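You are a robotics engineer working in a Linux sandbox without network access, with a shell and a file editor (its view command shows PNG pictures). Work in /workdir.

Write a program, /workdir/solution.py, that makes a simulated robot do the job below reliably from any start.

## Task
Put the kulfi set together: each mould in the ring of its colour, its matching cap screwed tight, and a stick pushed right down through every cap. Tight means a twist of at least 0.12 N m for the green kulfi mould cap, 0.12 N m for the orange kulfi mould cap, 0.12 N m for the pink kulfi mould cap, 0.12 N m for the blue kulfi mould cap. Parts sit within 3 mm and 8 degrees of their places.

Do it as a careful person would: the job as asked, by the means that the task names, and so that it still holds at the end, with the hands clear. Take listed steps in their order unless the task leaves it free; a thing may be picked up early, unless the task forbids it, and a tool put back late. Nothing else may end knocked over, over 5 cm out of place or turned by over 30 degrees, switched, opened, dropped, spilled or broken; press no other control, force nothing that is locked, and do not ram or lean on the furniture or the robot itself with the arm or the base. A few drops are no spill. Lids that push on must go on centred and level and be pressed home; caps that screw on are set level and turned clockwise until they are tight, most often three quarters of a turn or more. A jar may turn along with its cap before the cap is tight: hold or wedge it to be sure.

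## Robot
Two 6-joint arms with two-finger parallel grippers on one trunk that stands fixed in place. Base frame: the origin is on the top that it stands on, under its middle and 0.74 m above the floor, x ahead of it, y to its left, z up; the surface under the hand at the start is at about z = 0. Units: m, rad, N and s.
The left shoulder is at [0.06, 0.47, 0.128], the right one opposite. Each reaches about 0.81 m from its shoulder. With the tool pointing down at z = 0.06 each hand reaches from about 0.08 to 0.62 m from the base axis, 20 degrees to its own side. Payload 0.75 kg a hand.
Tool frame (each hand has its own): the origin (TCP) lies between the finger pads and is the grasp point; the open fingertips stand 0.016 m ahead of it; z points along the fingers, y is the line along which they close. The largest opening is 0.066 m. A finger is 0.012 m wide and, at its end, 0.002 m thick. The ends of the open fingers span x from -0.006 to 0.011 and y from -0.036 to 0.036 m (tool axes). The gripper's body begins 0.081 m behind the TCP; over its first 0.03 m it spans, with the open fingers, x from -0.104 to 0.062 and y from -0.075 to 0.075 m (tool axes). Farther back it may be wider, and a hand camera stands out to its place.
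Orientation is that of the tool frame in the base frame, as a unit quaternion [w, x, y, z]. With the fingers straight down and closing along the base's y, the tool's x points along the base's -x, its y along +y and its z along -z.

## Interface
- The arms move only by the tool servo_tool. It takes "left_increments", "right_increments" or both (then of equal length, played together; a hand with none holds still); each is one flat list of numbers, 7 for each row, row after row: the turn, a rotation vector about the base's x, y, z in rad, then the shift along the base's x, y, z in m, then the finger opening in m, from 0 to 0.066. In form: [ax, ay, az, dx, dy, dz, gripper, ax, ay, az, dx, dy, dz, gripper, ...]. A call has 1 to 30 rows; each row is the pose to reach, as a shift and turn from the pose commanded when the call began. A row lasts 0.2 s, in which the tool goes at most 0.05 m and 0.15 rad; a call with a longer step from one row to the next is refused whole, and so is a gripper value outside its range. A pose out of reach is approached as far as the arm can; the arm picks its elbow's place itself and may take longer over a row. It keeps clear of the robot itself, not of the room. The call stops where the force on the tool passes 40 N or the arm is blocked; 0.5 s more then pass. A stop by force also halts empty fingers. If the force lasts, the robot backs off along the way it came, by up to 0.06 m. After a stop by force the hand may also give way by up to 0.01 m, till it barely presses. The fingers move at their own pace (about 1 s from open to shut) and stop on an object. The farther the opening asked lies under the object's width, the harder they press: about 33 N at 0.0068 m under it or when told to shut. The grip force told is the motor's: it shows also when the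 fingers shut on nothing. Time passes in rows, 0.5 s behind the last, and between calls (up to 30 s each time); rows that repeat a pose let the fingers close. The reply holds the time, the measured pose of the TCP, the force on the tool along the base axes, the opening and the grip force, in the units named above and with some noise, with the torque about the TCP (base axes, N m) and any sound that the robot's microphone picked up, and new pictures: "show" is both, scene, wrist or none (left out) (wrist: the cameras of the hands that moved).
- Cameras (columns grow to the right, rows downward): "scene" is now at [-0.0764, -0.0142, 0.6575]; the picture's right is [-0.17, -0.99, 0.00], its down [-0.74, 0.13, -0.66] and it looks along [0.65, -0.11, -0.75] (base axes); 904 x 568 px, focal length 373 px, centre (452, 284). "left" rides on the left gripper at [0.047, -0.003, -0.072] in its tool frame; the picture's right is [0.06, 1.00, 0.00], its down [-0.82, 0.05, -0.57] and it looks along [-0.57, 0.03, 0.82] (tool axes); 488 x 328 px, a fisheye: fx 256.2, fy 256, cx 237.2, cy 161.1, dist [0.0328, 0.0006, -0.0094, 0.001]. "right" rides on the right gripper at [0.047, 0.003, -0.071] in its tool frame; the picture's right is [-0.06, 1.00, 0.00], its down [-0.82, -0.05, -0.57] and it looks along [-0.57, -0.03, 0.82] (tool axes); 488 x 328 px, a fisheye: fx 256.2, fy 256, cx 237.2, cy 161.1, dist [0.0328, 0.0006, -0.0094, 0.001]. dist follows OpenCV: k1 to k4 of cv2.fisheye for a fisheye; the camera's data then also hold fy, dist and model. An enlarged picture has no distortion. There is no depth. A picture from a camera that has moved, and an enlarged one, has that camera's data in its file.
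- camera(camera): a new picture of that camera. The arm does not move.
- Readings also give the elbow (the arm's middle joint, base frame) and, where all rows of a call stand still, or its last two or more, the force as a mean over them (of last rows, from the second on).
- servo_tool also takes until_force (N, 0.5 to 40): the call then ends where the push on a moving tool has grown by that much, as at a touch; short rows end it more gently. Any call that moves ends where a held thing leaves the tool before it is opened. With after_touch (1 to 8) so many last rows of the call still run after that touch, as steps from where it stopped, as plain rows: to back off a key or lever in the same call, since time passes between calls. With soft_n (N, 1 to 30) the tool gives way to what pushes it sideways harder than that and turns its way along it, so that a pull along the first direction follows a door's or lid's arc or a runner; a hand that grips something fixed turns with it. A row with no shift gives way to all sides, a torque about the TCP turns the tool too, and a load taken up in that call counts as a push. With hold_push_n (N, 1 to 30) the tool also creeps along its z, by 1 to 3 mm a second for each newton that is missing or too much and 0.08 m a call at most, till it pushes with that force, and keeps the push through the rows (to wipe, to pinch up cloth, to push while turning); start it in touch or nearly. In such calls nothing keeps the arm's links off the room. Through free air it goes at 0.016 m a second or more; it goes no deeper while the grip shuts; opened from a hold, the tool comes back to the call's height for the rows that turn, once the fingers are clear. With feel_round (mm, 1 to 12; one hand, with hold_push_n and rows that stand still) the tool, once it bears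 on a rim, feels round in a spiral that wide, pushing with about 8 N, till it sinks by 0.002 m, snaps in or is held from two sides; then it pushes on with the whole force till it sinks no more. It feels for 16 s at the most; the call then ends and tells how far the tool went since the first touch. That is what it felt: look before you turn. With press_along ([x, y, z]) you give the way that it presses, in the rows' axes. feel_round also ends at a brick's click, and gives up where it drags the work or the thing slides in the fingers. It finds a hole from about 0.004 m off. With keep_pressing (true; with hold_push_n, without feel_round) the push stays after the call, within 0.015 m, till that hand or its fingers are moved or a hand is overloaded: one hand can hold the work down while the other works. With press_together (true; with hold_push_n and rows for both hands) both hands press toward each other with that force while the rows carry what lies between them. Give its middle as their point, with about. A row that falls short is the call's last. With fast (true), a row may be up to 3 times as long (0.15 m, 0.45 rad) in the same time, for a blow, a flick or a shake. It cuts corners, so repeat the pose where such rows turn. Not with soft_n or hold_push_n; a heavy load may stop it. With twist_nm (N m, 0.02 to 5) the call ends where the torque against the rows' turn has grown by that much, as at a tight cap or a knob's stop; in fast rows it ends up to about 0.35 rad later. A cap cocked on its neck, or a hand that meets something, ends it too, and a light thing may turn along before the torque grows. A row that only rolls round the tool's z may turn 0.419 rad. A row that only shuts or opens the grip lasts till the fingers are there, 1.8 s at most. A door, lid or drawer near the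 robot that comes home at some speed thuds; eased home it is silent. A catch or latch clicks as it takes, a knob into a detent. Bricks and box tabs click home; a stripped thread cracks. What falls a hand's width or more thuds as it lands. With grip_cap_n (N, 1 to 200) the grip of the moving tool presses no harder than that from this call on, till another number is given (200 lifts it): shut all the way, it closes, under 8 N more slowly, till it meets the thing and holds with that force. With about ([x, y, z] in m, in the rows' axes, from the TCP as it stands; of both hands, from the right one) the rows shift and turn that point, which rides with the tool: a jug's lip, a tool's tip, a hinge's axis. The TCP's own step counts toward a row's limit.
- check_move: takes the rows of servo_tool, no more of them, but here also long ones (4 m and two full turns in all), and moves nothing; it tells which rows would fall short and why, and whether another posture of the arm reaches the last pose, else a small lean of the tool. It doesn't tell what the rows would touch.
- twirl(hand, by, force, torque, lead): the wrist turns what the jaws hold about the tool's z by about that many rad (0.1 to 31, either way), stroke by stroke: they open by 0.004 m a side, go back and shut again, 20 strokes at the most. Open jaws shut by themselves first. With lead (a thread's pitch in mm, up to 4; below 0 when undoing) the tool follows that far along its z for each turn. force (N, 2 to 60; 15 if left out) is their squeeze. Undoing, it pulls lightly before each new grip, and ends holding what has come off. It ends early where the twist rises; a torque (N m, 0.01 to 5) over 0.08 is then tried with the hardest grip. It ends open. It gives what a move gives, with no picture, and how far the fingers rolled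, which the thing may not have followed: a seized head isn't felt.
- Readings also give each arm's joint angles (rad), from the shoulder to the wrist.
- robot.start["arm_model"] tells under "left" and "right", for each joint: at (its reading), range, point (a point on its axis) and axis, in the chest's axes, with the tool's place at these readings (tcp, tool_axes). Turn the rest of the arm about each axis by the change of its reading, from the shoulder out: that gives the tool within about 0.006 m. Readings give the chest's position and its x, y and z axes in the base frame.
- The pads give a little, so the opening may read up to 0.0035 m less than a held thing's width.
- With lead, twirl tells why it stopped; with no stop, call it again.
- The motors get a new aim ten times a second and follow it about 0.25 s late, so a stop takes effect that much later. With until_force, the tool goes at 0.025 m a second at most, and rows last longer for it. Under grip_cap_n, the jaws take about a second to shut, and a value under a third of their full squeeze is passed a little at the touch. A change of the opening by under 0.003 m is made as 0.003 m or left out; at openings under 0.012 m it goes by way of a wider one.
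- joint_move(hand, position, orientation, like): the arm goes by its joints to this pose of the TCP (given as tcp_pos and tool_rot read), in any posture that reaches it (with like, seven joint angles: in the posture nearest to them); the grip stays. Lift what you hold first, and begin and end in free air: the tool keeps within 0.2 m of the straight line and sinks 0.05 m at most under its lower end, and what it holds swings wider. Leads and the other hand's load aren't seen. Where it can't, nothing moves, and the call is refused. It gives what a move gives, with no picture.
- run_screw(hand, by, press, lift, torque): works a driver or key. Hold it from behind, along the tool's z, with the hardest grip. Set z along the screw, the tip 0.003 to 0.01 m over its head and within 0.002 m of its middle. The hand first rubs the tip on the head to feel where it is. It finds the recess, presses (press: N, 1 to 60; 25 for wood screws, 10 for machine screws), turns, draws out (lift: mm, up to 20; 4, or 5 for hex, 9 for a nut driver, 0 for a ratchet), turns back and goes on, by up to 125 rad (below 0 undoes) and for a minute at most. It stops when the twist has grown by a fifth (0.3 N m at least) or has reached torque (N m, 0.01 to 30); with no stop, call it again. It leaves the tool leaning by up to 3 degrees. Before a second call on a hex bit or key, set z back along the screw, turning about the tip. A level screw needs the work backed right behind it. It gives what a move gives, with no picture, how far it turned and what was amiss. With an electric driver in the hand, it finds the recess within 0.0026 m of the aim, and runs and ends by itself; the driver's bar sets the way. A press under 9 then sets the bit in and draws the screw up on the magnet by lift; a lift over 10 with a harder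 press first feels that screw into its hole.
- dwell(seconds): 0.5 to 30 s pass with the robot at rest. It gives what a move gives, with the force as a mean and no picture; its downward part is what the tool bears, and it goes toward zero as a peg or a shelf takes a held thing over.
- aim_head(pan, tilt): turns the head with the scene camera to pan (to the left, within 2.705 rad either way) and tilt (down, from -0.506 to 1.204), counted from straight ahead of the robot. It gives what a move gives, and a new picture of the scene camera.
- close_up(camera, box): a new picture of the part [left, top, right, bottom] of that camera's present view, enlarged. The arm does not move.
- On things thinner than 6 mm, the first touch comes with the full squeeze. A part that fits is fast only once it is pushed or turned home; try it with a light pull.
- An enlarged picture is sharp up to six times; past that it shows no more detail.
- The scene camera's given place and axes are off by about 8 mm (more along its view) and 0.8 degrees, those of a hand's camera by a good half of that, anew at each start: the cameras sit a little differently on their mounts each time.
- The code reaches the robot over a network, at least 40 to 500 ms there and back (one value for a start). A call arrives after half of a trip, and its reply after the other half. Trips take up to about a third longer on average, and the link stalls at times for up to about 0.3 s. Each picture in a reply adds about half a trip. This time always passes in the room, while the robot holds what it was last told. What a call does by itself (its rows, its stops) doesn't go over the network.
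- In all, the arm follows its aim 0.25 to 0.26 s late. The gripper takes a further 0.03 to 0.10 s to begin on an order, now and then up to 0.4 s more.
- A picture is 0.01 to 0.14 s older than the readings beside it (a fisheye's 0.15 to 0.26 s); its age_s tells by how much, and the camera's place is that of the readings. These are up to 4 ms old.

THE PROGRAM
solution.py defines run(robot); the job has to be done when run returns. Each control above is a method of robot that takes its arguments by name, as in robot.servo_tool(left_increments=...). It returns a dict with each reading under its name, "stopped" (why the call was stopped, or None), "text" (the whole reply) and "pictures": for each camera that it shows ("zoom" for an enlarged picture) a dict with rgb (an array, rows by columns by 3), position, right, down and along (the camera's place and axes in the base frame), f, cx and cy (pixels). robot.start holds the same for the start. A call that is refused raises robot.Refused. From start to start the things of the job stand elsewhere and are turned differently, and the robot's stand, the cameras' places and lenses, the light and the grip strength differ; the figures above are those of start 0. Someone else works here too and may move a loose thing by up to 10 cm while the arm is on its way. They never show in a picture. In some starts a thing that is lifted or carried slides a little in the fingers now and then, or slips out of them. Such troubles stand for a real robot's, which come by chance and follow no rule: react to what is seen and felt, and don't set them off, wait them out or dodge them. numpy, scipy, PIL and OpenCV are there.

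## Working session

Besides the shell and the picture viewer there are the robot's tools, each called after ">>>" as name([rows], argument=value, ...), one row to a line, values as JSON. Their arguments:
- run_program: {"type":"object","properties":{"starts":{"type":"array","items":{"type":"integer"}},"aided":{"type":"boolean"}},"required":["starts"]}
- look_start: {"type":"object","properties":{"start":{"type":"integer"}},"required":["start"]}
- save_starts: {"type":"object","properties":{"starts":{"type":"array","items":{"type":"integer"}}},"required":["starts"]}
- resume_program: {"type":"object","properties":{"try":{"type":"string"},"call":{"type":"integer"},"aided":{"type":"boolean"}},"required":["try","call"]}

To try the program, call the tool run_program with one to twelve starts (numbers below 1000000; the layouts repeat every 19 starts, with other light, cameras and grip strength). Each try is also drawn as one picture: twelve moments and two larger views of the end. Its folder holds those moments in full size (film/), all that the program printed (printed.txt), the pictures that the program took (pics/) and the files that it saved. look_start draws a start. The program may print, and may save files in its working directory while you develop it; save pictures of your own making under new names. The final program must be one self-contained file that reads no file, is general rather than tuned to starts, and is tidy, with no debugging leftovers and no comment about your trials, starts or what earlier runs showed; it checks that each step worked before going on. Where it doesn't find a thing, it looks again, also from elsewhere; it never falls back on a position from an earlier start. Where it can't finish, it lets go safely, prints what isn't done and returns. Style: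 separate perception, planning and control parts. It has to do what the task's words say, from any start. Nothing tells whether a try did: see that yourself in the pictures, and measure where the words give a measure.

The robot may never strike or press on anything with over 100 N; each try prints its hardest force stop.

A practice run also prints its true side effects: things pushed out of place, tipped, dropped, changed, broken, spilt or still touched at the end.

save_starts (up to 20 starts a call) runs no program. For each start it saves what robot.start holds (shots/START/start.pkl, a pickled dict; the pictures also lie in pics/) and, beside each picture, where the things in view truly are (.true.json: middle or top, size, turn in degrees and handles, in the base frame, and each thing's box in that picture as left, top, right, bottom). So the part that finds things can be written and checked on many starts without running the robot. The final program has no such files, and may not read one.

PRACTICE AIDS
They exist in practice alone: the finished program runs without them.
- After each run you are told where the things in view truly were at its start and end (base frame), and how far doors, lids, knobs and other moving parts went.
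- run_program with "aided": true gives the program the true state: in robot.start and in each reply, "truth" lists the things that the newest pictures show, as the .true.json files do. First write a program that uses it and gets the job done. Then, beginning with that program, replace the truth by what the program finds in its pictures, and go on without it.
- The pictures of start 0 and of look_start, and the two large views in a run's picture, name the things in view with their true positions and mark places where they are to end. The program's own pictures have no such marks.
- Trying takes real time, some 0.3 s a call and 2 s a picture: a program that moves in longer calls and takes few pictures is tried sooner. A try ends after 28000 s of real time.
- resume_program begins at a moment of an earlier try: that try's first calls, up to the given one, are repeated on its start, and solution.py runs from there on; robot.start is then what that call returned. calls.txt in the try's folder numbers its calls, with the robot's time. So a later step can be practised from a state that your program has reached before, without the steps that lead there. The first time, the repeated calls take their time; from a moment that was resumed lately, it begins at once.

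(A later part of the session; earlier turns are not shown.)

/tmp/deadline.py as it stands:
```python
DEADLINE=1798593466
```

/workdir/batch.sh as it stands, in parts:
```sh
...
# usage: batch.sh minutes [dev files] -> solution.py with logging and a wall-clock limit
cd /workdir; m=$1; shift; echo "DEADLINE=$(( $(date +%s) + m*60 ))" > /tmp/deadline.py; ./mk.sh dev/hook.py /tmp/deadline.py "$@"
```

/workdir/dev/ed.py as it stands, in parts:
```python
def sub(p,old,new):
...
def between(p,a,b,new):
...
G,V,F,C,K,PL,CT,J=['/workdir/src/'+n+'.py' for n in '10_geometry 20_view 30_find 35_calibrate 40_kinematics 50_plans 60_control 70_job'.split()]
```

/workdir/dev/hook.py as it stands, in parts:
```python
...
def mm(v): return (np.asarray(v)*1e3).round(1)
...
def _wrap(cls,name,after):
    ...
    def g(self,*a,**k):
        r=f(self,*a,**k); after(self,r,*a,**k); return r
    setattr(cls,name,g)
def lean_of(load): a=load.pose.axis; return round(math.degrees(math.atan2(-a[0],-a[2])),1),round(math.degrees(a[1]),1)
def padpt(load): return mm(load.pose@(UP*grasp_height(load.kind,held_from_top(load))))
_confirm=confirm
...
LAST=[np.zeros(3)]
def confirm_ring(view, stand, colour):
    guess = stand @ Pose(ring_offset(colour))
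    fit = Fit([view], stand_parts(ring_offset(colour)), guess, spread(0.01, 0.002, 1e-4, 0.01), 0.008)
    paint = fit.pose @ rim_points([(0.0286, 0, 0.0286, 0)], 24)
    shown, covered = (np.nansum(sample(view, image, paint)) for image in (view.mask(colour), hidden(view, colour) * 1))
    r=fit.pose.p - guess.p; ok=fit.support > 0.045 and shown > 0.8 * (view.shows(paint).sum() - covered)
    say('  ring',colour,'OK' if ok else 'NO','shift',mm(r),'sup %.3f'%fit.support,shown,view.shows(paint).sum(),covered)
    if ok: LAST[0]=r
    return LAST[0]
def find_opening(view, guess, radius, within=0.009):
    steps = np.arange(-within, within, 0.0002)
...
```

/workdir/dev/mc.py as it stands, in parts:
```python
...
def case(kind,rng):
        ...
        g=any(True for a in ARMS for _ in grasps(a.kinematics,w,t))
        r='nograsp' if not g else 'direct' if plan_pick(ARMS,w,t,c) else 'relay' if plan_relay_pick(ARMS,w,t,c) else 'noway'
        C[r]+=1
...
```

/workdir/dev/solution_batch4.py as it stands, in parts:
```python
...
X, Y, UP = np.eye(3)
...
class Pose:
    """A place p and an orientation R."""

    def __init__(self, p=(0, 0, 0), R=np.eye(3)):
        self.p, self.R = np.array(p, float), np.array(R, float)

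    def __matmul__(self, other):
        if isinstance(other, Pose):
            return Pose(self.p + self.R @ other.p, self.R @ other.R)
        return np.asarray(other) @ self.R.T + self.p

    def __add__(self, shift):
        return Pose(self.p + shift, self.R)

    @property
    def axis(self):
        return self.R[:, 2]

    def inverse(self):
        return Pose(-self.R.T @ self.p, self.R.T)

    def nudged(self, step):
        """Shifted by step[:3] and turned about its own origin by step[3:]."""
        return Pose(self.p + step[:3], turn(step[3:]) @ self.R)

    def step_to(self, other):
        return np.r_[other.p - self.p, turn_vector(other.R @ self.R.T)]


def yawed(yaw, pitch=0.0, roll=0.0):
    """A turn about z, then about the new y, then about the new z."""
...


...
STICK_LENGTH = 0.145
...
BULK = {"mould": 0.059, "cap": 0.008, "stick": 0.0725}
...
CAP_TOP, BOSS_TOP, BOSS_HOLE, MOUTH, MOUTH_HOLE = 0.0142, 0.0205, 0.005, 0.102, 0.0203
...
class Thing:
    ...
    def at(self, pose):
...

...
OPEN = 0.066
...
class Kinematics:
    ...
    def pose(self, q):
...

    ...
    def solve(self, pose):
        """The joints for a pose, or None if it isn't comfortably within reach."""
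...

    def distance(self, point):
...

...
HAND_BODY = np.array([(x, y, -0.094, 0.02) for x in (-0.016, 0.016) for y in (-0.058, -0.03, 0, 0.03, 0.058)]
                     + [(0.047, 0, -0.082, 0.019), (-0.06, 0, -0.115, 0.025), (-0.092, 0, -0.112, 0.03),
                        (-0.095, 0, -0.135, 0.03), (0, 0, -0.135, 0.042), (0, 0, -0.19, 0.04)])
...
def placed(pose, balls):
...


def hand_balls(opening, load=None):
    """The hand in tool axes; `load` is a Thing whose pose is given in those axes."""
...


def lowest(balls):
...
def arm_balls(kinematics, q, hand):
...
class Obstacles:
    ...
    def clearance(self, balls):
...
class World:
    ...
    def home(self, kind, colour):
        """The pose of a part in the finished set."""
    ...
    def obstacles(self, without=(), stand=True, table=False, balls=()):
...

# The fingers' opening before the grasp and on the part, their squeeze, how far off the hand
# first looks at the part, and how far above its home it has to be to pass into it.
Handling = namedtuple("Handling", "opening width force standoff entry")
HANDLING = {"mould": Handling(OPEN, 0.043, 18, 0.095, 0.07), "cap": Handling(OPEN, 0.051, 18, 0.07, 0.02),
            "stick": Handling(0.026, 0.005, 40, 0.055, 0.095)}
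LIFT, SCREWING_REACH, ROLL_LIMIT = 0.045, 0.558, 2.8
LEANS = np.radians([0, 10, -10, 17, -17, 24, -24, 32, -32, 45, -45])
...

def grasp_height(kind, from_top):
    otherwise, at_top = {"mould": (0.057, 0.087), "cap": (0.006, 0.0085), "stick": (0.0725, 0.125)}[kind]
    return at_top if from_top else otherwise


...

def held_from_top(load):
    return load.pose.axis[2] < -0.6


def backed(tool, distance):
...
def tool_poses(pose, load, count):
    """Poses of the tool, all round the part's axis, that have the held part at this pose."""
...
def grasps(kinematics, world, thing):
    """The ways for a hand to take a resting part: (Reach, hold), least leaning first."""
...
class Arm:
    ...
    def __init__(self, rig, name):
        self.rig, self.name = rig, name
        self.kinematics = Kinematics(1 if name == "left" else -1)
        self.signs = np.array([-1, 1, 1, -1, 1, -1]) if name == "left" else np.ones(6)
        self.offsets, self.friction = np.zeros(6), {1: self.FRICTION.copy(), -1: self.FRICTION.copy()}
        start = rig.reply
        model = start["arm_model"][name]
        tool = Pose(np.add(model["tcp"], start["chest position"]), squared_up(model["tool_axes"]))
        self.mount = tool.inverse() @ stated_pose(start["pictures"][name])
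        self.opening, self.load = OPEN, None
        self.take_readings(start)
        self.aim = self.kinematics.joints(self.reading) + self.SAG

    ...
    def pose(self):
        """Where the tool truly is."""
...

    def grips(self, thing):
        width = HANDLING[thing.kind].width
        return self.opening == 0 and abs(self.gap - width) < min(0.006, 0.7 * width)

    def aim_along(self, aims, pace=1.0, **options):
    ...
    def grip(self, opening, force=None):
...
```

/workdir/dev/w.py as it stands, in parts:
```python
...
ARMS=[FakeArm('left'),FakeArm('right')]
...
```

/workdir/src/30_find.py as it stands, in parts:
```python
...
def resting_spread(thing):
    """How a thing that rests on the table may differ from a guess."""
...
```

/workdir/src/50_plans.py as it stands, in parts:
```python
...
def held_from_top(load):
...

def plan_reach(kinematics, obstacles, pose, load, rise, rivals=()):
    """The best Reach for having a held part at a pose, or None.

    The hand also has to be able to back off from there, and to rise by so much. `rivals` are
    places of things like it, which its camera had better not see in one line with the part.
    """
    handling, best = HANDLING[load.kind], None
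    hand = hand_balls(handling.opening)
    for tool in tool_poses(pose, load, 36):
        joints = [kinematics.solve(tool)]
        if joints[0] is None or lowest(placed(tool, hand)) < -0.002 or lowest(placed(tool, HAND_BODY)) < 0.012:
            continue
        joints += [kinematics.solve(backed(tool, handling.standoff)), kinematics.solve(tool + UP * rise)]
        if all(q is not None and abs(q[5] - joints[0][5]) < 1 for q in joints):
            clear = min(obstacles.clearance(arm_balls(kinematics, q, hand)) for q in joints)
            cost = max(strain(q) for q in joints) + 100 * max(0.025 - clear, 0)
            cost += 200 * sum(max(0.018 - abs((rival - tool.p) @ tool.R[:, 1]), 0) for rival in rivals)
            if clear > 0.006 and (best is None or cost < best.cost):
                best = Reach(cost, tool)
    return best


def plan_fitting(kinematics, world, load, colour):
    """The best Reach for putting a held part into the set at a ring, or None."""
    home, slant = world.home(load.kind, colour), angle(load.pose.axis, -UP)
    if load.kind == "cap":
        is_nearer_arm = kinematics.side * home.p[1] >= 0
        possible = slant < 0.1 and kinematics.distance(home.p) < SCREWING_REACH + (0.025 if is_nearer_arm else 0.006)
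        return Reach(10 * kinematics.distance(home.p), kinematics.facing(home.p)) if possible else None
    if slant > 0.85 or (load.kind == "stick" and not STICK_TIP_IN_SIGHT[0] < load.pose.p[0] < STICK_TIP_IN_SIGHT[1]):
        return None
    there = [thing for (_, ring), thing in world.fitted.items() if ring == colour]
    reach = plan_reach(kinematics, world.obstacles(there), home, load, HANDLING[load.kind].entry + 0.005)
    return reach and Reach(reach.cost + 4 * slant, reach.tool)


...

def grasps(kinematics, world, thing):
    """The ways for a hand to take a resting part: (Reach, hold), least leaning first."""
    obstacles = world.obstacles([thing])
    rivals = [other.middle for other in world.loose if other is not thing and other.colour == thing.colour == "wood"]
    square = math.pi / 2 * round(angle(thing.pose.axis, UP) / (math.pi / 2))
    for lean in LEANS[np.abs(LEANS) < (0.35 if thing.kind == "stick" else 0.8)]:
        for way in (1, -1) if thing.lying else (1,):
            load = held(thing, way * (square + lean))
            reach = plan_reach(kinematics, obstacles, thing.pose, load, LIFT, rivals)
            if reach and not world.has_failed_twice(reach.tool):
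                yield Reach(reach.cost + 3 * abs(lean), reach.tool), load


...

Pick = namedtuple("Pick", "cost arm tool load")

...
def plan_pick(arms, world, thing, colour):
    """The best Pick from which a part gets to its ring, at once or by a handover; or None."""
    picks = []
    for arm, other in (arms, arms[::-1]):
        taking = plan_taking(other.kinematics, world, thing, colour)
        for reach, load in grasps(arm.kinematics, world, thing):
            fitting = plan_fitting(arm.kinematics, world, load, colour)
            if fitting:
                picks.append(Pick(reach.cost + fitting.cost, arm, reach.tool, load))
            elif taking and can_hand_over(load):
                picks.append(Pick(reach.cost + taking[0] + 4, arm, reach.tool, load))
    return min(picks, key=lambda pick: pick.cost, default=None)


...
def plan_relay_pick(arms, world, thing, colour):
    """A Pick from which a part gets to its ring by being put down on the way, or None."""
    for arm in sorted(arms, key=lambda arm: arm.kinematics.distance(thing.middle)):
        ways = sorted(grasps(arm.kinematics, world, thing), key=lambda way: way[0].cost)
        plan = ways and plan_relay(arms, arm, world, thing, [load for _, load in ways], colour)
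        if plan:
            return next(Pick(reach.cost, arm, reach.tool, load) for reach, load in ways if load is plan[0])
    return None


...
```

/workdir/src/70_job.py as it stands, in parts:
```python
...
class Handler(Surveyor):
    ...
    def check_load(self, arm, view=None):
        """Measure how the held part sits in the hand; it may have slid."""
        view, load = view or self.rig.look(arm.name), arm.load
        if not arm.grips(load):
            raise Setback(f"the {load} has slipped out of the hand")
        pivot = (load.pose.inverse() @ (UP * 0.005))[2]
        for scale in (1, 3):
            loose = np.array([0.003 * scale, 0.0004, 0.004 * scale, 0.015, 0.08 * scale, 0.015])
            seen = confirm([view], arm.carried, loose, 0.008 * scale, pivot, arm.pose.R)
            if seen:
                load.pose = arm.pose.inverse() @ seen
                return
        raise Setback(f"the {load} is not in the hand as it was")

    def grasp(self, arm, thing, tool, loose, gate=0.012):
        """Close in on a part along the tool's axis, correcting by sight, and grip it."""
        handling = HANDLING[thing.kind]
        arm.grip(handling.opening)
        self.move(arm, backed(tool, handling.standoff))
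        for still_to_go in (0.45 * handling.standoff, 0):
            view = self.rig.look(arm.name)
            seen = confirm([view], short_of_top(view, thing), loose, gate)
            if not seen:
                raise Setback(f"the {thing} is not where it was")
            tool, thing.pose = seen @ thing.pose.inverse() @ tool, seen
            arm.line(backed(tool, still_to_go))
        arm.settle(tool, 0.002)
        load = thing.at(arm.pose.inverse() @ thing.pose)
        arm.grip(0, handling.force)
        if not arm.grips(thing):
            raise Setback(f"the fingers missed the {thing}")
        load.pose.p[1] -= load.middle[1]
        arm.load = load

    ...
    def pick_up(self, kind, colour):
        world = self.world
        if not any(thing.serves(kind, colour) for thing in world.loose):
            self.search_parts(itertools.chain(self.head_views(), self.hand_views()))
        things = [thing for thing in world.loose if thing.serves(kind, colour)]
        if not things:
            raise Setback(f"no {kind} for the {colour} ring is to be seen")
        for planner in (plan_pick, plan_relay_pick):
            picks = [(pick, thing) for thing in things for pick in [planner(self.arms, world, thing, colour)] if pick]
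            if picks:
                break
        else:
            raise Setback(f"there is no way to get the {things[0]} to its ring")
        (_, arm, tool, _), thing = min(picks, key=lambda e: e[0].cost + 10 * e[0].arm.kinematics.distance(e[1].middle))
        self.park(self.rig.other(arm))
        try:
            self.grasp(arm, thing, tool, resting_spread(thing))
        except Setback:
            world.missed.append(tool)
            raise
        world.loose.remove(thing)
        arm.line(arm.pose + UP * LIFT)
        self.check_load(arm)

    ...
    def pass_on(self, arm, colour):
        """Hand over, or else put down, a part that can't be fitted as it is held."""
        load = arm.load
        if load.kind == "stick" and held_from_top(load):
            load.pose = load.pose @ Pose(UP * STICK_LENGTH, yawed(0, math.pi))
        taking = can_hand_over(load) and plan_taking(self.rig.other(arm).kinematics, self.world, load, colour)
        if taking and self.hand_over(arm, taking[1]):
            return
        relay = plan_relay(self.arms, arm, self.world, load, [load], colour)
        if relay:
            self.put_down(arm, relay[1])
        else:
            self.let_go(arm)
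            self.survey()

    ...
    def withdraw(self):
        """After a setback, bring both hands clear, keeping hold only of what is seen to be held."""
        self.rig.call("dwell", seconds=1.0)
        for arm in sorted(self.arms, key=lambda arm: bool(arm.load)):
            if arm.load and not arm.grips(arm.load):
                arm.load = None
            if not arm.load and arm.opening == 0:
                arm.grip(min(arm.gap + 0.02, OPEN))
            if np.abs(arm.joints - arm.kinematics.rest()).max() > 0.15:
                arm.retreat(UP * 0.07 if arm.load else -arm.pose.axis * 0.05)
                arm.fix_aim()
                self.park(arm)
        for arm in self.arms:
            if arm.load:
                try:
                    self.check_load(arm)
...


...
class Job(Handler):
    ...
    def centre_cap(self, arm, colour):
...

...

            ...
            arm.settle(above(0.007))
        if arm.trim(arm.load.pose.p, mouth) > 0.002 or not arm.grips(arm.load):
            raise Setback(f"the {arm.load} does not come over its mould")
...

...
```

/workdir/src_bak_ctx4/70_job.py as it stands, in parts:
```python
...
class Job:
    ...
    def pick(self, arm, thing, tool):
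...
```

```bash
cd /workdir; cat > dev/mc2.py <<'E'
exec(open('/workdir/dev/mc.py').read().split("if __name__")[0])
def radius_at(solid,h): return max(r0+(r1-r0)*np.clip((x-h0)/(h1-h0+1e-9),0,1) for r0,h0,r1,h1 in solid for x in (h-0.004,h+0.004) if h0<=x<=h1)
def best_clear(w,t,heights,slack,depths=(None,),leans=LEANS,standoff=None):
    obs=w.obstacles([t]); best=(-1,)
    for a in ARMS:
        K=a.kinematics
        for h,dp in itertools.product(heights,depths):
            hand=hand_balls(min(OPEN,2*radius_at(t.solid,h)+slack))
            for ln in leans:
                for way in (1,-1):
                    d0={'mould':0,'stick':0.014}[t.kind] if dp is None else dp
                    load=t.at(Pose([0.0025,0,d0],yawed(0,math.pi+way*(math.pi/2+ln)))@Pose(-UP*h))
                    for tool in tool_poses(t.pose,load,36):
                        if tool.axis[2]>-0.3: continue
                        js=[K.solve(tool)]
                        if js[0] is None or lowest(placed(tool,hand))<-0.002 or lowest(placed(tool,HAND_BODY))<0.012: continue
                        js+=[K.solve(backed(tool,standoff or HANDLING[t.kind].standoff)),K.solve(tool+UP*LIFT)]
                        if all(q is not None and abs(q[5]-js[0][5])<1 for q in js):
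                            c=min(obs.clearance(arm_balls(K,q,hand)) for q in js)
                            best=max(best,(c,h,dp,round(math.degrees(ln)),round(math.degrees(math.asin(tool.R[2,1])))),key=lambda e:e[0])
    return best
kind=sys.argv[1]; rng=np.random.default_rng(int(sys.argv[3]))
for i in range(int(sys.argv[2])):
    s,w,t,c,gap=case(kind,rng)
    if any(True for a in ARMS for _ in grasps(a.kinematics,w,t)): continue
    if kind=='mould': V=[([0.057],0.023),([0.02,0.035,0.057,0.08,0.095],0.022),([0.02,0.035,0.057,0.08,0.095],0.012),([0.02,0.035,0.057,0.08,0.095],0.012,(0.008,))]
    else: V=[([0.0725],0.02),([0.01,0.04,0.0725,0.105,0.135],0.02),([0.01,0.04,0.0725,0.105,0.135],0.012)]
    print(i,s,'gap %.3f'%gap,'d %.2f'%min(a.kinematics.distance(t.middle) for a in ARMS),(w.stand.inverse()@t.middle)[:2].round(2),*[(round(b[0]*1e3),*b[1:]) for b in (best_clear(w,t,*v) for v in V)],flush=True)
E
export OMP_NUM_THREADS=1 OPENBLAS_NUM_THREADS=1; timeout 500 python dev/mc2.py mould 60 1 > /tmp/m1 & timeout 500 python dev/mc2.py stick 40 1 > /tmp/m2; wait; cat /tmp/m[12]
```

```text
3 5 gap 0.000 d 0.24 [-0.31 -0.09] (1, 0.057, None, -17, -10) (5, 0.095, None, 0, 0) (8, 0.095, None, -10, 0) (10, 0.095, 0.008, 0, 0)
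4 5 gap 0.007 d 0.38 [0.2  0.06] (6, 0.057, None, -32, -10) (30, 0.095, None, -10, -20) (30, 0.095, None, -10, -20) (42, 0.095, 0.008, -10, 50)
6 7 gap 0.009 d 0.70 [-0.01  0.27] (-1000,) (-42, 0.02, None, 45, 10) (-42, 0.02, None, 45, 10) (-33, 0.035, 0.008, 0, -40)
7 13 gap 0.000 d 0.52 [-0.11  0.09] (-7, 0.057, None, 0, -10) (1, 0.02, None, -24, -10) (6, 0.02, None, -24, -10) (8, 0.02, 0.008, -45, 30)
10 9 gap 0.002 d 0.50 [0.   0.08] (-14, 0.057, None, 0, 10) (-9, 0.095, None, 10, 10) (-7, 0.095, None, 10, -10) (-4, 0.095, 0.008, 10, -10)
14 2 gap 0.008 d 0.53 [0.08 0.09] (-18, 0.057, None, -10, 0) (-12, 0.02, None, 32, -10) (-7, 0.02, None, 32, -10) (-8, 0.02, 0.008, 32, -10)
15 12 gap 0.002 d 0.52 [0.03 0.09] (-18, 0.057, None, -10, 0) (-14, 0.095, None, -10, 0) (-11, 0.02, None, -10, -10) (-11, 0.02, 0.008, 0, -10)
17 15 gap 0.007 d 0.60 [-0.09  0.15] (-38, 0.057, None, -17, 10) (-20, 0.08, None, 0, -20) (-20, 0.08, None, 0, -20) (-20, 0.02, 0.008, -10, -30)
19 4 gap 0.011 d 0.44 [ 0.02 -0.09] (-11, 0.057, None, -10, 10) (-2, 0.095, None, 0, -20) (2, 0.08, None, 0, -20) (18, 0.095, 0.008, -10, 50)
20 18 gap 0.015 d 0.22 [-0.37 -0.08] (0, 0.057, None, 32, -10) (24, 0.095, None, 24, -20) (29, 0.095, None, 32, -30) (36, 0.095, 0.008, 32, -40)
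21 16 gap 0.003 d 0.47 [-0.2   0.02] (-14, 0.057, None, 0, -10) (-4, 0.095, None, -17, -20) (-4, 0.095, None, -17, -20) (13, 0.02, 0.008, 17, -40)
23 4 gap 0.000 d 0.60 [-0.1   0.15] (-8, 0.057, None, 32, -10) (2, 0.02, None, 17, -10) (5, 0.02, None, -17, 10) (13, 0.02, 0.008, -24, -20)
26 11 gap 0.039 d 0.49 [-0.25  0.03] (5, 0.057, None, 0, 10) (12, 0.035, None, -10, 10) (17, 0.035, None, 32, -20) (31, 0.02, 0.008, 32, -30)
29 15 gap 0.001 d 0.39 [ 0.03 -0.07] (-14, 0.057, None, 10, 10) (-10, 0.02, None, 24, 10) (0, 0.02, None, 45, 20) (3, 0.02, 0.008, 45, 20)
32 6 gap 0.017 d 0.23 [-0.21  0.03] (-9, 0.057, None, 0, 10) (7, 0.095, None, -24, 0) (9, 0.095, None, -24, 0) (22, 0.02, 0.008, 10, 40)
37 0 gap 0.000 d 0.45 [-0.03  0.07] (-14, 0.057, None, -10, -10) (-12, 0.02, None, 0, -10) (-9, 0.02, None, 0, -10) (3, 0.02, 0.008, 32, 30)
42 6 gap 0.007 d 0.25 [-0.21 -0.  ] (-14, 0.057, None, 0, -10) (0, 0.095, None, 0, 20) (4, 0.095, None, -45, 30) (16, 0.095, 0.008, 17, -40)
48 12 gap 0.000 d 0.47 [0.09 0.09] (-18, 0.057, None, -17, -10) (-17, 0.02, None, -10, 0) (-15, 0.02, None, -10, 0) (-11, 0.02, 0.008, 0, 0)
50 1 gap 0.005 d 0.56 [-0.   -0.08] (-14, 0.057, None, -10, 10) (-11, 0.095, None, -10, 20) (-9, 0.02, None, -45, 10) (-6, 0.095, 0.008, -32, 30)
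56 2 gap 0.001 d 0.55 [0.05 0.07] (-14, 0.057, None, 0, -10) (-14, 0.02, None, 0, 10) (-13, 0.02, None, -10, -10) (-11, 0.02, 0.008, -10, -10)
58 9 gap 0.009 d 0.61 [-0.13  0.1 ] (-5, 0.057, None, 32, -10) (15, 0.02, None, 17, -10) (17, 0.02, None, 32, 10) (17, 0.02, 0.008, 10, 10)
4 9 gap 0.039 d 0.18 [ 0.26 -0.11] (-1000,) (62, 0.01, None, 32, 0) (65, 0.01, None, 32, 0)
5 2 gap 0.004 d 0.46 [-0.07 -0.11] (-4, 0.0725, None, 17, 0) (11, 0.135, None, -32, 0) (13, 0.135, None, -32, 0)
7 10 gap 0.019 d 0.47 [-0.12 -0.22] (-9, 0.0725, None, 0, -10) (18, 0.135, None, -24, 0) (20, 0.135, None, -24, 0)
10 13 gap 0.023 d 0.44 [-0.04 -0.12] (-1, 0.0725, None, 0, -10) (-1, 0.0725, None, 0, -10) (3, 0.04, None, -10, 10)
14 9 gap 0.005 d 0.37 [ 0.03 -0.16] (-9, 0.0725, None, 0, -10) (33, 0.135, None, -10, 0) (40, 0.135, None, -10, -10)
15 12 gap 0.003 d 0.47 [-0.02 -0.07] (-11, 0.0725, None, 0, 10) (-11, 0.135, None, 0, 0) (-8, 0.0725, None, -10, 10)
18 4 gap 0.024 d 0.45 [-0.03 -0.12] (-1, 0.0725, None, 0, 10) (20, 0.135, None, 0, 10) (28, 0.135, None, -10, 10)
20 16 gap 0.005 d 0.31 [ 0.14 -0.19] (-9, 0.0725, None, 32, 0) (33, 0.01, None, 0, -10) (34, 0.01, None, 0, -10)
26 11 gap 0.008 d 0.47 [-0.06 -0.26] (-2, 0.0725, None, -10, 0) (5, 0.01, None, 32, 0) (9, 0.01, None, 10, -10)
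27 1 gap 0.014 d 0.43 [0.05 0.09] (4, 0.0725, None, 0, -10) (6, 0.105, None, 0, -10) (10, 0.135, None, 10, -10)
31 3 gap 0.002 d 0.37 [ 0.2  -0.02] (-10, 0.0725, None, 0, 10) (26, 0.01, None, 32, 0) (28, 0.01, None, 32, 0)
```

```bash
cd /workdir; python - <<'E'
exec(open('dev/ed.py').read())
sub(PL,'''# The fingers' opening before the grasp and on the part, their squeeze, how far off the hand
# first looks at the part, and how far above its home it has to be to pass into it.
Handling = namedtuple("Handling", "opening width force standoff entry")
''','''# The fingers' opening before the grasp and on the part, their squeeze, how far off the hand first
# looks at the part, how far above its home it has to be to pass into it, and the room left to others.
Handling = namedtuple("Handling", "opening width force standoff entry margin", defaults=[0.006])
''')
sub(PL,'''LIFT, SCREWING_REACH,''','''# Spots by which a hemmed-in part can be taken: how far along it, how deep in the fingers, how thick.
Spot = namedtuple("Spot", "height depth width")
SPOTS = {"mould": [Spot(0.02, 0.008, 0.026), Spot(0.057, 0.008, 0.044), Spot(0.09, 0.008, 0.043)],
         "cap": [Spot(0.0175, 0.0135, 0.013), Spot(0.008, 0.012, 0.05)],
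         "stick": [Spot(height, 0.014, 0.005) for height in (0.012, 0.04, 0.0725, 0.105, 0.133)]}
LIFT, SCREWING_REACH,''')
between(PL,'def grasp_height(','def held_from_top','''def usual_spot(kind, lean):
    from_top = math.cos(lean) > 0.6
    height, depth = {"mould": ((0.057, 0), (0.087, 0)), "cap": ((0.006, 0.011), (0.0085, 0.011)),
                     "stick": ((0.0725, 0.014), (0.125, 0.008))}[kind][from_top]
    return Spot(height, depth, HANDLING[kind].width)


def handling_at(kind, spot):
    """How to take a part by an unusual spot: with the fingers barely open and close to other things."""
    return HANDLING[kind]._replace(opening=spot.width + 0.013, width=spot.width, margin=0.002) if spot else HANDLING[kind]


def held(thing, lean, spot=None):
    """The part as it sits in the hand (tool axes); at lean 0 the tool points straight at its top."""
    height, depth, _ = spot or usual_spot(thing.kind, lean)
    pad = Pose([0.001 if thing.kind == "cap" else 0.0025, 0, depth], yawed(0, math.pi + lean))
    return thing.at(pad @ Pose(-UP * height))


def held_height(load):
    """How far along a held part the tool's origin lies."""
    return load.pose.inverse().p[2]


''')
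print(open(PL).read()[1800:3600])
E
cat dev/ed.py
```

```text
nge(least_lean, 1.2, 0.1), (0.13, 0.16, 0.19, 0.22)):
            q = kinematics.solve(kinematics.facing(target, lean, roll) @ Pose([0.01, 0, -distance]))
            if q is not None and obstacles.clearance(arm_balls(kinematics, q, hand_balls(OPEN))) > 0.04:
                poses.append(q)
                break
    return poses


def plan_look(kinematics, point, roll, sight):
    """The least leaning pose of the tool that has a point at `sight` in its axes."""
    for lean in np.radians(np.arange(0, 70, 2)):
        tool = kinematics.facing(point, lean, roll) @ Pose(-np.array(sight))
        if kinematics.solve(tool) is not None:
            return tool
    raise Setback("a place is too far off to look at")


def usual_spot(kind, lean):
    from_top = math.cos(lean) > 0.6
    height, depth = {"mould": ((0.057, 0), (0.087, 0)), "cap": ((0.006, 0.011), (0.0085, 0.011)),
                     "stick": ((0.0725, 0.014), (0.125, 0.008))}[kind][from_top]
    return Spot(height, depth, HANDLING[kind].width)


def handling_at(kind, spot):
    """How to take a part by an unusual spot: with the fingers barely open and close to other things."""
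    return HANDLING[kind]._replace(opening=spot.width + 0.013, width=spot.width, margin=0.002) if spot else HANDLING[kind]


def held(thing, lean, spot=None):
    """The part as it sits in the hand (tool axes); at lean 0 the tool points straight at its top."""
    height, depth, _ = spot or usual_spot(thing.kind, lean)
    pad = Pose([0.001 if thing.kind == "cap" else 0.0025, 0, depth], yawed(0, math.pi + lean))
    return thing.at(pad @ Pose(-UP * height))


def held_height(load):
    """How far along a held part the tool's origin lies."""
    return load.pose.inverse().p[2]


def held_from_top(load):
    return load.pose.axis[2] < -0.6



def sub(p,old,new):
    s=open(p).read(); assert s.count(old)==1,(p,s.count(old),old[:60]); open(p,'w').write(s.replace(old,new))
def between(p,a,b,new):
    s=open(p).read(); i=s.index(a); k=s.index(b,i); open(p,'w').write(s[:i]+new+s[k:])
G,V,F,C,K,PL,CT,J=['/workdir/src/'+n+'.py' for n in '10_geometry 20_view 30_find 35_calibrate 40_kinematics 50_plans 60_control 70_job'.split()]
```

```bash
cd /workdir; python - <<'E'
exec(open('dev/ed.py').read())
sub(PL,"def plan_reach(kinematics, obstacles, pose, load, rise, rivals=()):","def plan_reach(kinematics, obstacles, pose, load, rise, rivals=(), spot=None):")
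sub(PL,"    handling, best = HANDLING[load.kind], None\n","    handling, best = handling_at(load.kind, spot), None\n")
sub(PL,"if clear > 0.006 and","if clear > handling.margin and")
sub(PL,'''        possible = slant < 0.1 and kinematics.distance(home.p) < SCREWING_REACH + (0.025 if is_nearer_arm else 0.006)
''','''        in_reach = kinematics.distance(home.p) < SCREWING_REACH + (0.025 if is_nearer_arm else 0.006)
        possible = in_reach and slant < 0.1 and held_height(load) < CAP_TOP + 0.012
''')
sub(PL,"def grasps(kinematics, world, thing):","def grasps(kinematics, world, thing, spot=None):")
sub(PL,'''            load = held(thing, way * (square + lean))
            reach = plan_reach(kinematics, obstacles, thing.pose, load, LIFT, rivals)''','''            load = held(thing, way * (square + lean), spot)
            reach = plan_reach(kinematics, obstacles, thing.pose, load, LIFT, rivals, spot)''')
sub(PL,'''Pick = namedtuple("Pick", "cost arm tool load")''','''Pick = namedtuple("Pick", "cost arm tool spot", defaults=[None])''')
sub(PL,"picks.append(Pick(reach.cost + fitting.cost, arm, reach.tool, load))","picks.append(Pick(reach.cost + fitting.cost, arm, reach.tool))")
sub(PL,"picks.append(Pick(reach.cost + taking[0] + 4, arm, reach.tool, load))","picks.append(Pick(reach.cost + taking[0] + 4, arm, reach.tool))")
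sub(PL,'''            return next(Pick(reach.cost, arm, reach.tool, load) for reach, load in ways if load is plan[0])
    return None
''','''            return next(Pick(reach.cost, arm, reach.tool) for reach, load in ways if load is plan[0])
    return None


def plan_tight_pick(arms, world, thing, _):
    """A Pick that gets a hemmed-in part out by any spot that the fingers can get at, or None."""
    spots = [spot for spot in SPOTS[thing.kind]
             if thing.lying or (spot.height - BULK[thing.kind]) * thing.pose.axis[2] >= 0]
    picks = [Pick(reach.cost, arm, reach.tool, spot) for arm, spot in itertools.product(arms, spots)
             for reach, _ in grasps(arm.kinematics, world, thing, spot)]
    return min(picks, key=lambda pick: pick.cost, default=None)
''')
sub(CT,'''    def grips(self, thing):
        width = HANDLING[thing.kind].width
        return self.opening == 0 and abs(self.gap - width) < min(0.006, 0.7 * width)
''','''    @property
    def is_holding(self):
        """Whether the shut fingers stand as far apart as the part that they took is thick."""
        return self.opening == 0 and abs(self.gap - self.width) < min(0.006, 0.7 * self.width)
''')
sub(CT,"self.opening, self.load = OPEN, None","self.opening, self.load, self.width = OPEN, None, 0.0")
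sub(J,"if not arm.grips(load):","if not arm.is_holding:")
sub(J,'''    def grasp(self, arm, thing, tool, loose, gate=0.012):''','''    def grasp(self, arm, thing, tool, loose, gate=0.012, spot=None):''')
sub(J,'''        handling = HANDLING[thing.kind]
        arm.grip(handling.opening)''','''        handling = handling_at(thing.kind, spot)
        arm.grip(handling.opening)''')
sub(J,'''        load = thing.at(arm.pose.inverse() @ thing.pose)
        arm.grip(0, handling.force)
        if not arm.grips(thing):''','''        load, arm.width = thing.at(arm.pose.inverse() @ thing.pose), handling.width
        arm.grip(0, handling.force)
        if not arm.is_holding:''')
sub(J,"for planner in (plan_pick, plan_relay_pick):","for planner in (plan_pick, plan_relay_pick, plan_tight_pick):")
sub(J,"(_, arm, tool, _), thing = min(picks,","(_, arm, tool, spot), thing = min(picks,")
sub(J,"self.grasp(arm, thing, tool, resting_spread(thing))","self.grasp(arm, thing, tool, resting_spread(thing), spot=spot)")
sub(J,'if load.kind == "stick" and held_from_top(load):','if load.kind == "stick" and held_height(load) > STICK_LENGTH / 2:')
sub(J,"if arm.load and not arm.grips(arm.load):","if not arm.is_holding:")
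sub(J,"> 0.002 or not arm.grips(arm.load):","> 0.002 or not arm.is_holding:")
sub('dev/hook.py',"def padpt(load): return mm(load.pose@(UP*grasp_height(load.kind,held_from_top(load))))","def padpt(load): return mm(load.pose@(UP*usual_spot(load.kind,0 if held_from_top(load) else 2).height))")
s=open('dev/hook.py').read()
s=s.replace("r=f(self,*a,**k); after(self,r,*a,**k); return r","r=f(self,*a,**k); after(self,r,*a); return r")
s=s.replace("    return LAST[0]\n","    return r if ok else None\n")
open('dev/hook.py','w').write(s)
sub('dev/mc.py',"r='nograsp' if not g else","r=('tight' if plan_tight_pick(ARMS,w,t,c) else 'nograsp') if not g else")
E
grep -n "grips\|grasp_height" src/*; sed -i 's/"spot/"spot/' src/*.py; grep -n "spot" src/50_plans.py | grep -v Spot | head -40
export OMP_NUM_THREADS=1 OPENBLAS_NUM_THREADS=1; (timeout 500 python dev/mc.py mould 60 1 > /tmp/m1; timeout 200 python dev/mc.py stick 40 1 > /tmp/m2) & (timeout 280 python dev/mc.py cap^ 100 1 > /tmp/m3; timeout 280 python dev/mc.py capv 100 1 > /tmp/m4); wait; cat /tmp/m[1-4]
```

```text
46:def usual_spot(kind, lean):
53:def handling_at(kind, spot):
54:    """How to take a part by an unusual spot: with the fingers barely open and close to other things."""
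55:    return HANDLING[kind]._replace(opening=spot.width + 0.013, width=spot.width, margin=0.002) if spot else HANDLING[kind]
58:def held(thing, lean, spot=None):
60:    height, depth, _ = spot or usual_spot(thing.kind, lean)
96:def plan_reach(kinematics, obstacles, pose, load, rise, rivals=(), spot=None):
102:    handling, best = handling_at(load.kind, spot), None
143:def grasps(kinematics, world, thing, spot=None):
150:            load = held(thing, way * (square + lean), spot)
151:            reach = plan_reach(kinematics, obstacles, thing.pose, load, LIFT, rivals, spot)
164:Pick = namedtuple("Pick", "cost arm tool spot", defaults=[None])
186:def free_spots(world, thing):
188:    obstacles, spots = world.obstacles([thing]), []
192:            spots.append((abs(y) + 0.3 * x - 3 * min(room, 0.06), np.array([x, y, 0])))
193:    return [spot for _, spot in sorted(spots, key=lambda entry: entry[0])]
199:    for tried, spot in enumerate(free_spots(world, thing)[:50]):
200:        options = ((plan_reach(arm.kinematics, obstacles, rest + spot, load, LIFT), load, rest + spot) for load in loads
223:    """A Pick that gets a hemmed-in part out by any spot that the fingers can get at, or None."""
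224:    spots = [spot for spot in SPOTS[thing.kind]
225:             if thing.lying or (spot.height - BULK[thing.kind]) * thing.pose.axis[2] >= 0]
226:    picks = [Pick(reach.cost, arm, reach.tool, spot) for arm, spot in itertools.product(arms, spots)
227:             for reach, _ in grasps(arm.kinematics, world, thing, spot)]
234:    for spot, lean in itertools.product(free_spots(world, None), (0.5, 0)):
235:        tool = kinematics.facing(spot, lean)
6 7 nograsp green [ 0.624 -0.055] gap 0.009 d 0.70 rel stand [-0.01  0.27] 0s
10 9 nograsp pink [ 0.421 -0.124] gap 0.002 d 0.50 rel stand [0.   0.08] 1s
14 2 nograsp green [ 0.454 -0.112] gap 0.008 d 0.53 rel stand [0.08 0.09] 1s
15 12 nograsp green [ 0.338 -0.034] gap 0.002 d 0.52 rel stand [0.03 0.09] 1s
17 15 nograsp pink [ 0.443 -0.004] gap 0.007 d 0.60 rel stand [-0.09  0.15] 1s
48 12 nograsp green [ 0.338 -0.087] gap 0.000 d 0.47 rel stand [0.09 0.09] 1s
50 1 nograsp orange [ 0.39  -0.023] gap 0.005 d 0.56 rel stand [-0.   -0.08] 1s
56 2 nograsp green [ 0.438 -0.077] gap 0.001 d 0.55 rel stand [0.05 0.07] 1s
mould Counter({'direct': 35, 'tight': 13, 'nograsp': 8, 'relay': 4})
15 12 nograsp orange [0.176 0.016] gap 0.003 d 0.47 rel stand [-0.02 -0.07] 1s
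stick Counter({'direct': 20, 'tight': 10, 'relay': 9, 'nograsp': 1})
34 11 nograsp orange [ 0.519 -0.219] gap 0.005 d 0.52 rel stand [0.08 0.19] 1s
43 2 nograsp green [0.544 0.061] gap 0.003 d 0.63 rel stand [-0.1   0.16] 0s
49 18 nograsp green [ 0.085 -0.023] gap 0.007 d 0.45 rel stand [-0.03 -0.19] 2s
97 17 nograsp orange [ 0.286 -0.087] gap 0.002 d 0.44 rel stand [ 0.05 -0.08] 1s
cap^ Counter({'direct': 61, 'relay': 29, 'tight': 6, 'nograsp': 4})
34 11 nograsp orange [ 0.519 -0.219] gap 0.004 d 0.52 rel stand [0.08 0.19] 0s
35 15 nograsp blue [ 0.192 -0.174] gap 0.009 d 0.32 rel stand [ 0.08 -0.1 ] 1s
43 2 nograsp green [0.544 0.061] gap 0.002 d 0.63 rel stand [-0.1   0.16] 0s
49 18 nograsp green [ 0.085 -0.023] gap 0.007 d 0.45 rel stand [-0.03 -0.19] 1s
57 13 nograsp blue [ 0.434 -0.035] gap 0.009 d 0.57 rel stand [-0.   0.1] 1s
71 6 nograsp pink [ 0.236 -0.16 ] gap 0.008 d 0.36 rel stand [-0.06  0.1 ] 1s
97 17 nograsp orange [ 0.286 -0.087] gap 0.003 d 0.44 rel stand [ 0.05 -0.08] 1s
capv Counter({'relay': 49, 'direct': 42, 'nograsp': 7, 'tight': 2})
```

```bash
cd /workdir && ls && ls src dev && wc -l src/* solution.py && cat mk.sh batch.sh
```

```text
__pycache__
batch.sh
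dev
mk.sh
mont.py
pics
runs
shots
solution.py
src
src_bak_ctx4
src_bak_ctx5
src_bak_ctx7
src_bak_ctx8
start0
v
dev:
a1.py
a2.py
a3.py
a4.py
b1.py
c1.py
c2.py
c3.py
c4.py
c5.py
c6.py
c7.py
cal.pkl
cx.py
d1.py
e1.py
e10.py
e11.py
e12.py
e13.py
e14.py
e15.py
e2.py
e3.py
e4.py
e5.py
e6.py
e7.py
e8.py
e9.py
ed.py
f1.py
f2.py
f3.py
f4.py
g1.py
g2.py
g3.py
g4.py
h1.py
h2.py
h3.py
h4.py
hook.py
k1.py
k2.py
k3.py
k4.py
k5.py
k6.py
k7.py
k8.py
k9.py
kin.py
lib0.py
lib1.py
map_body.py
mc.py
mc2.py
off.py
replay.py
slips.py
solution_batch4.py
stats.py
util.py
vis0.py
w.py

src:
10_geometry.py
20_view.py
30_find.py
35_calibrate.py
40_kinematics.py
50_plans.py
60_control.py
70_job.py
90_run.py
   156 src/10_geometry.py
   220 src/20_view.py
   289 src/30_find.py
    41 src/35_calibrate.py
   256 src/40_kinematics.py
   305 src/50_plans.py
   220 src/60_control.py
   567 src/70_job.py
    14 src/90_run.py
  2034 solution.py
  4102 total
#!/bin/bash
# usage: mk.sh [dev files...]  -> solution.py
cd /workdir; cat src/*.py "$@" > solution.py; python -m py_compile solution.py && wc -l solution.py
#!/bin/bash
# usage: batch.sh minutes [dev files] -> solution.py with logging and a wall-clock limit
cd /workdir; m=$1; shift; echo "DEADLINE=$(( $(date +%s) + m*60 ))" > /tmp/deadline.py; ./mk.sh dev/hook.py /tmp/deadline.py "$@"
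```

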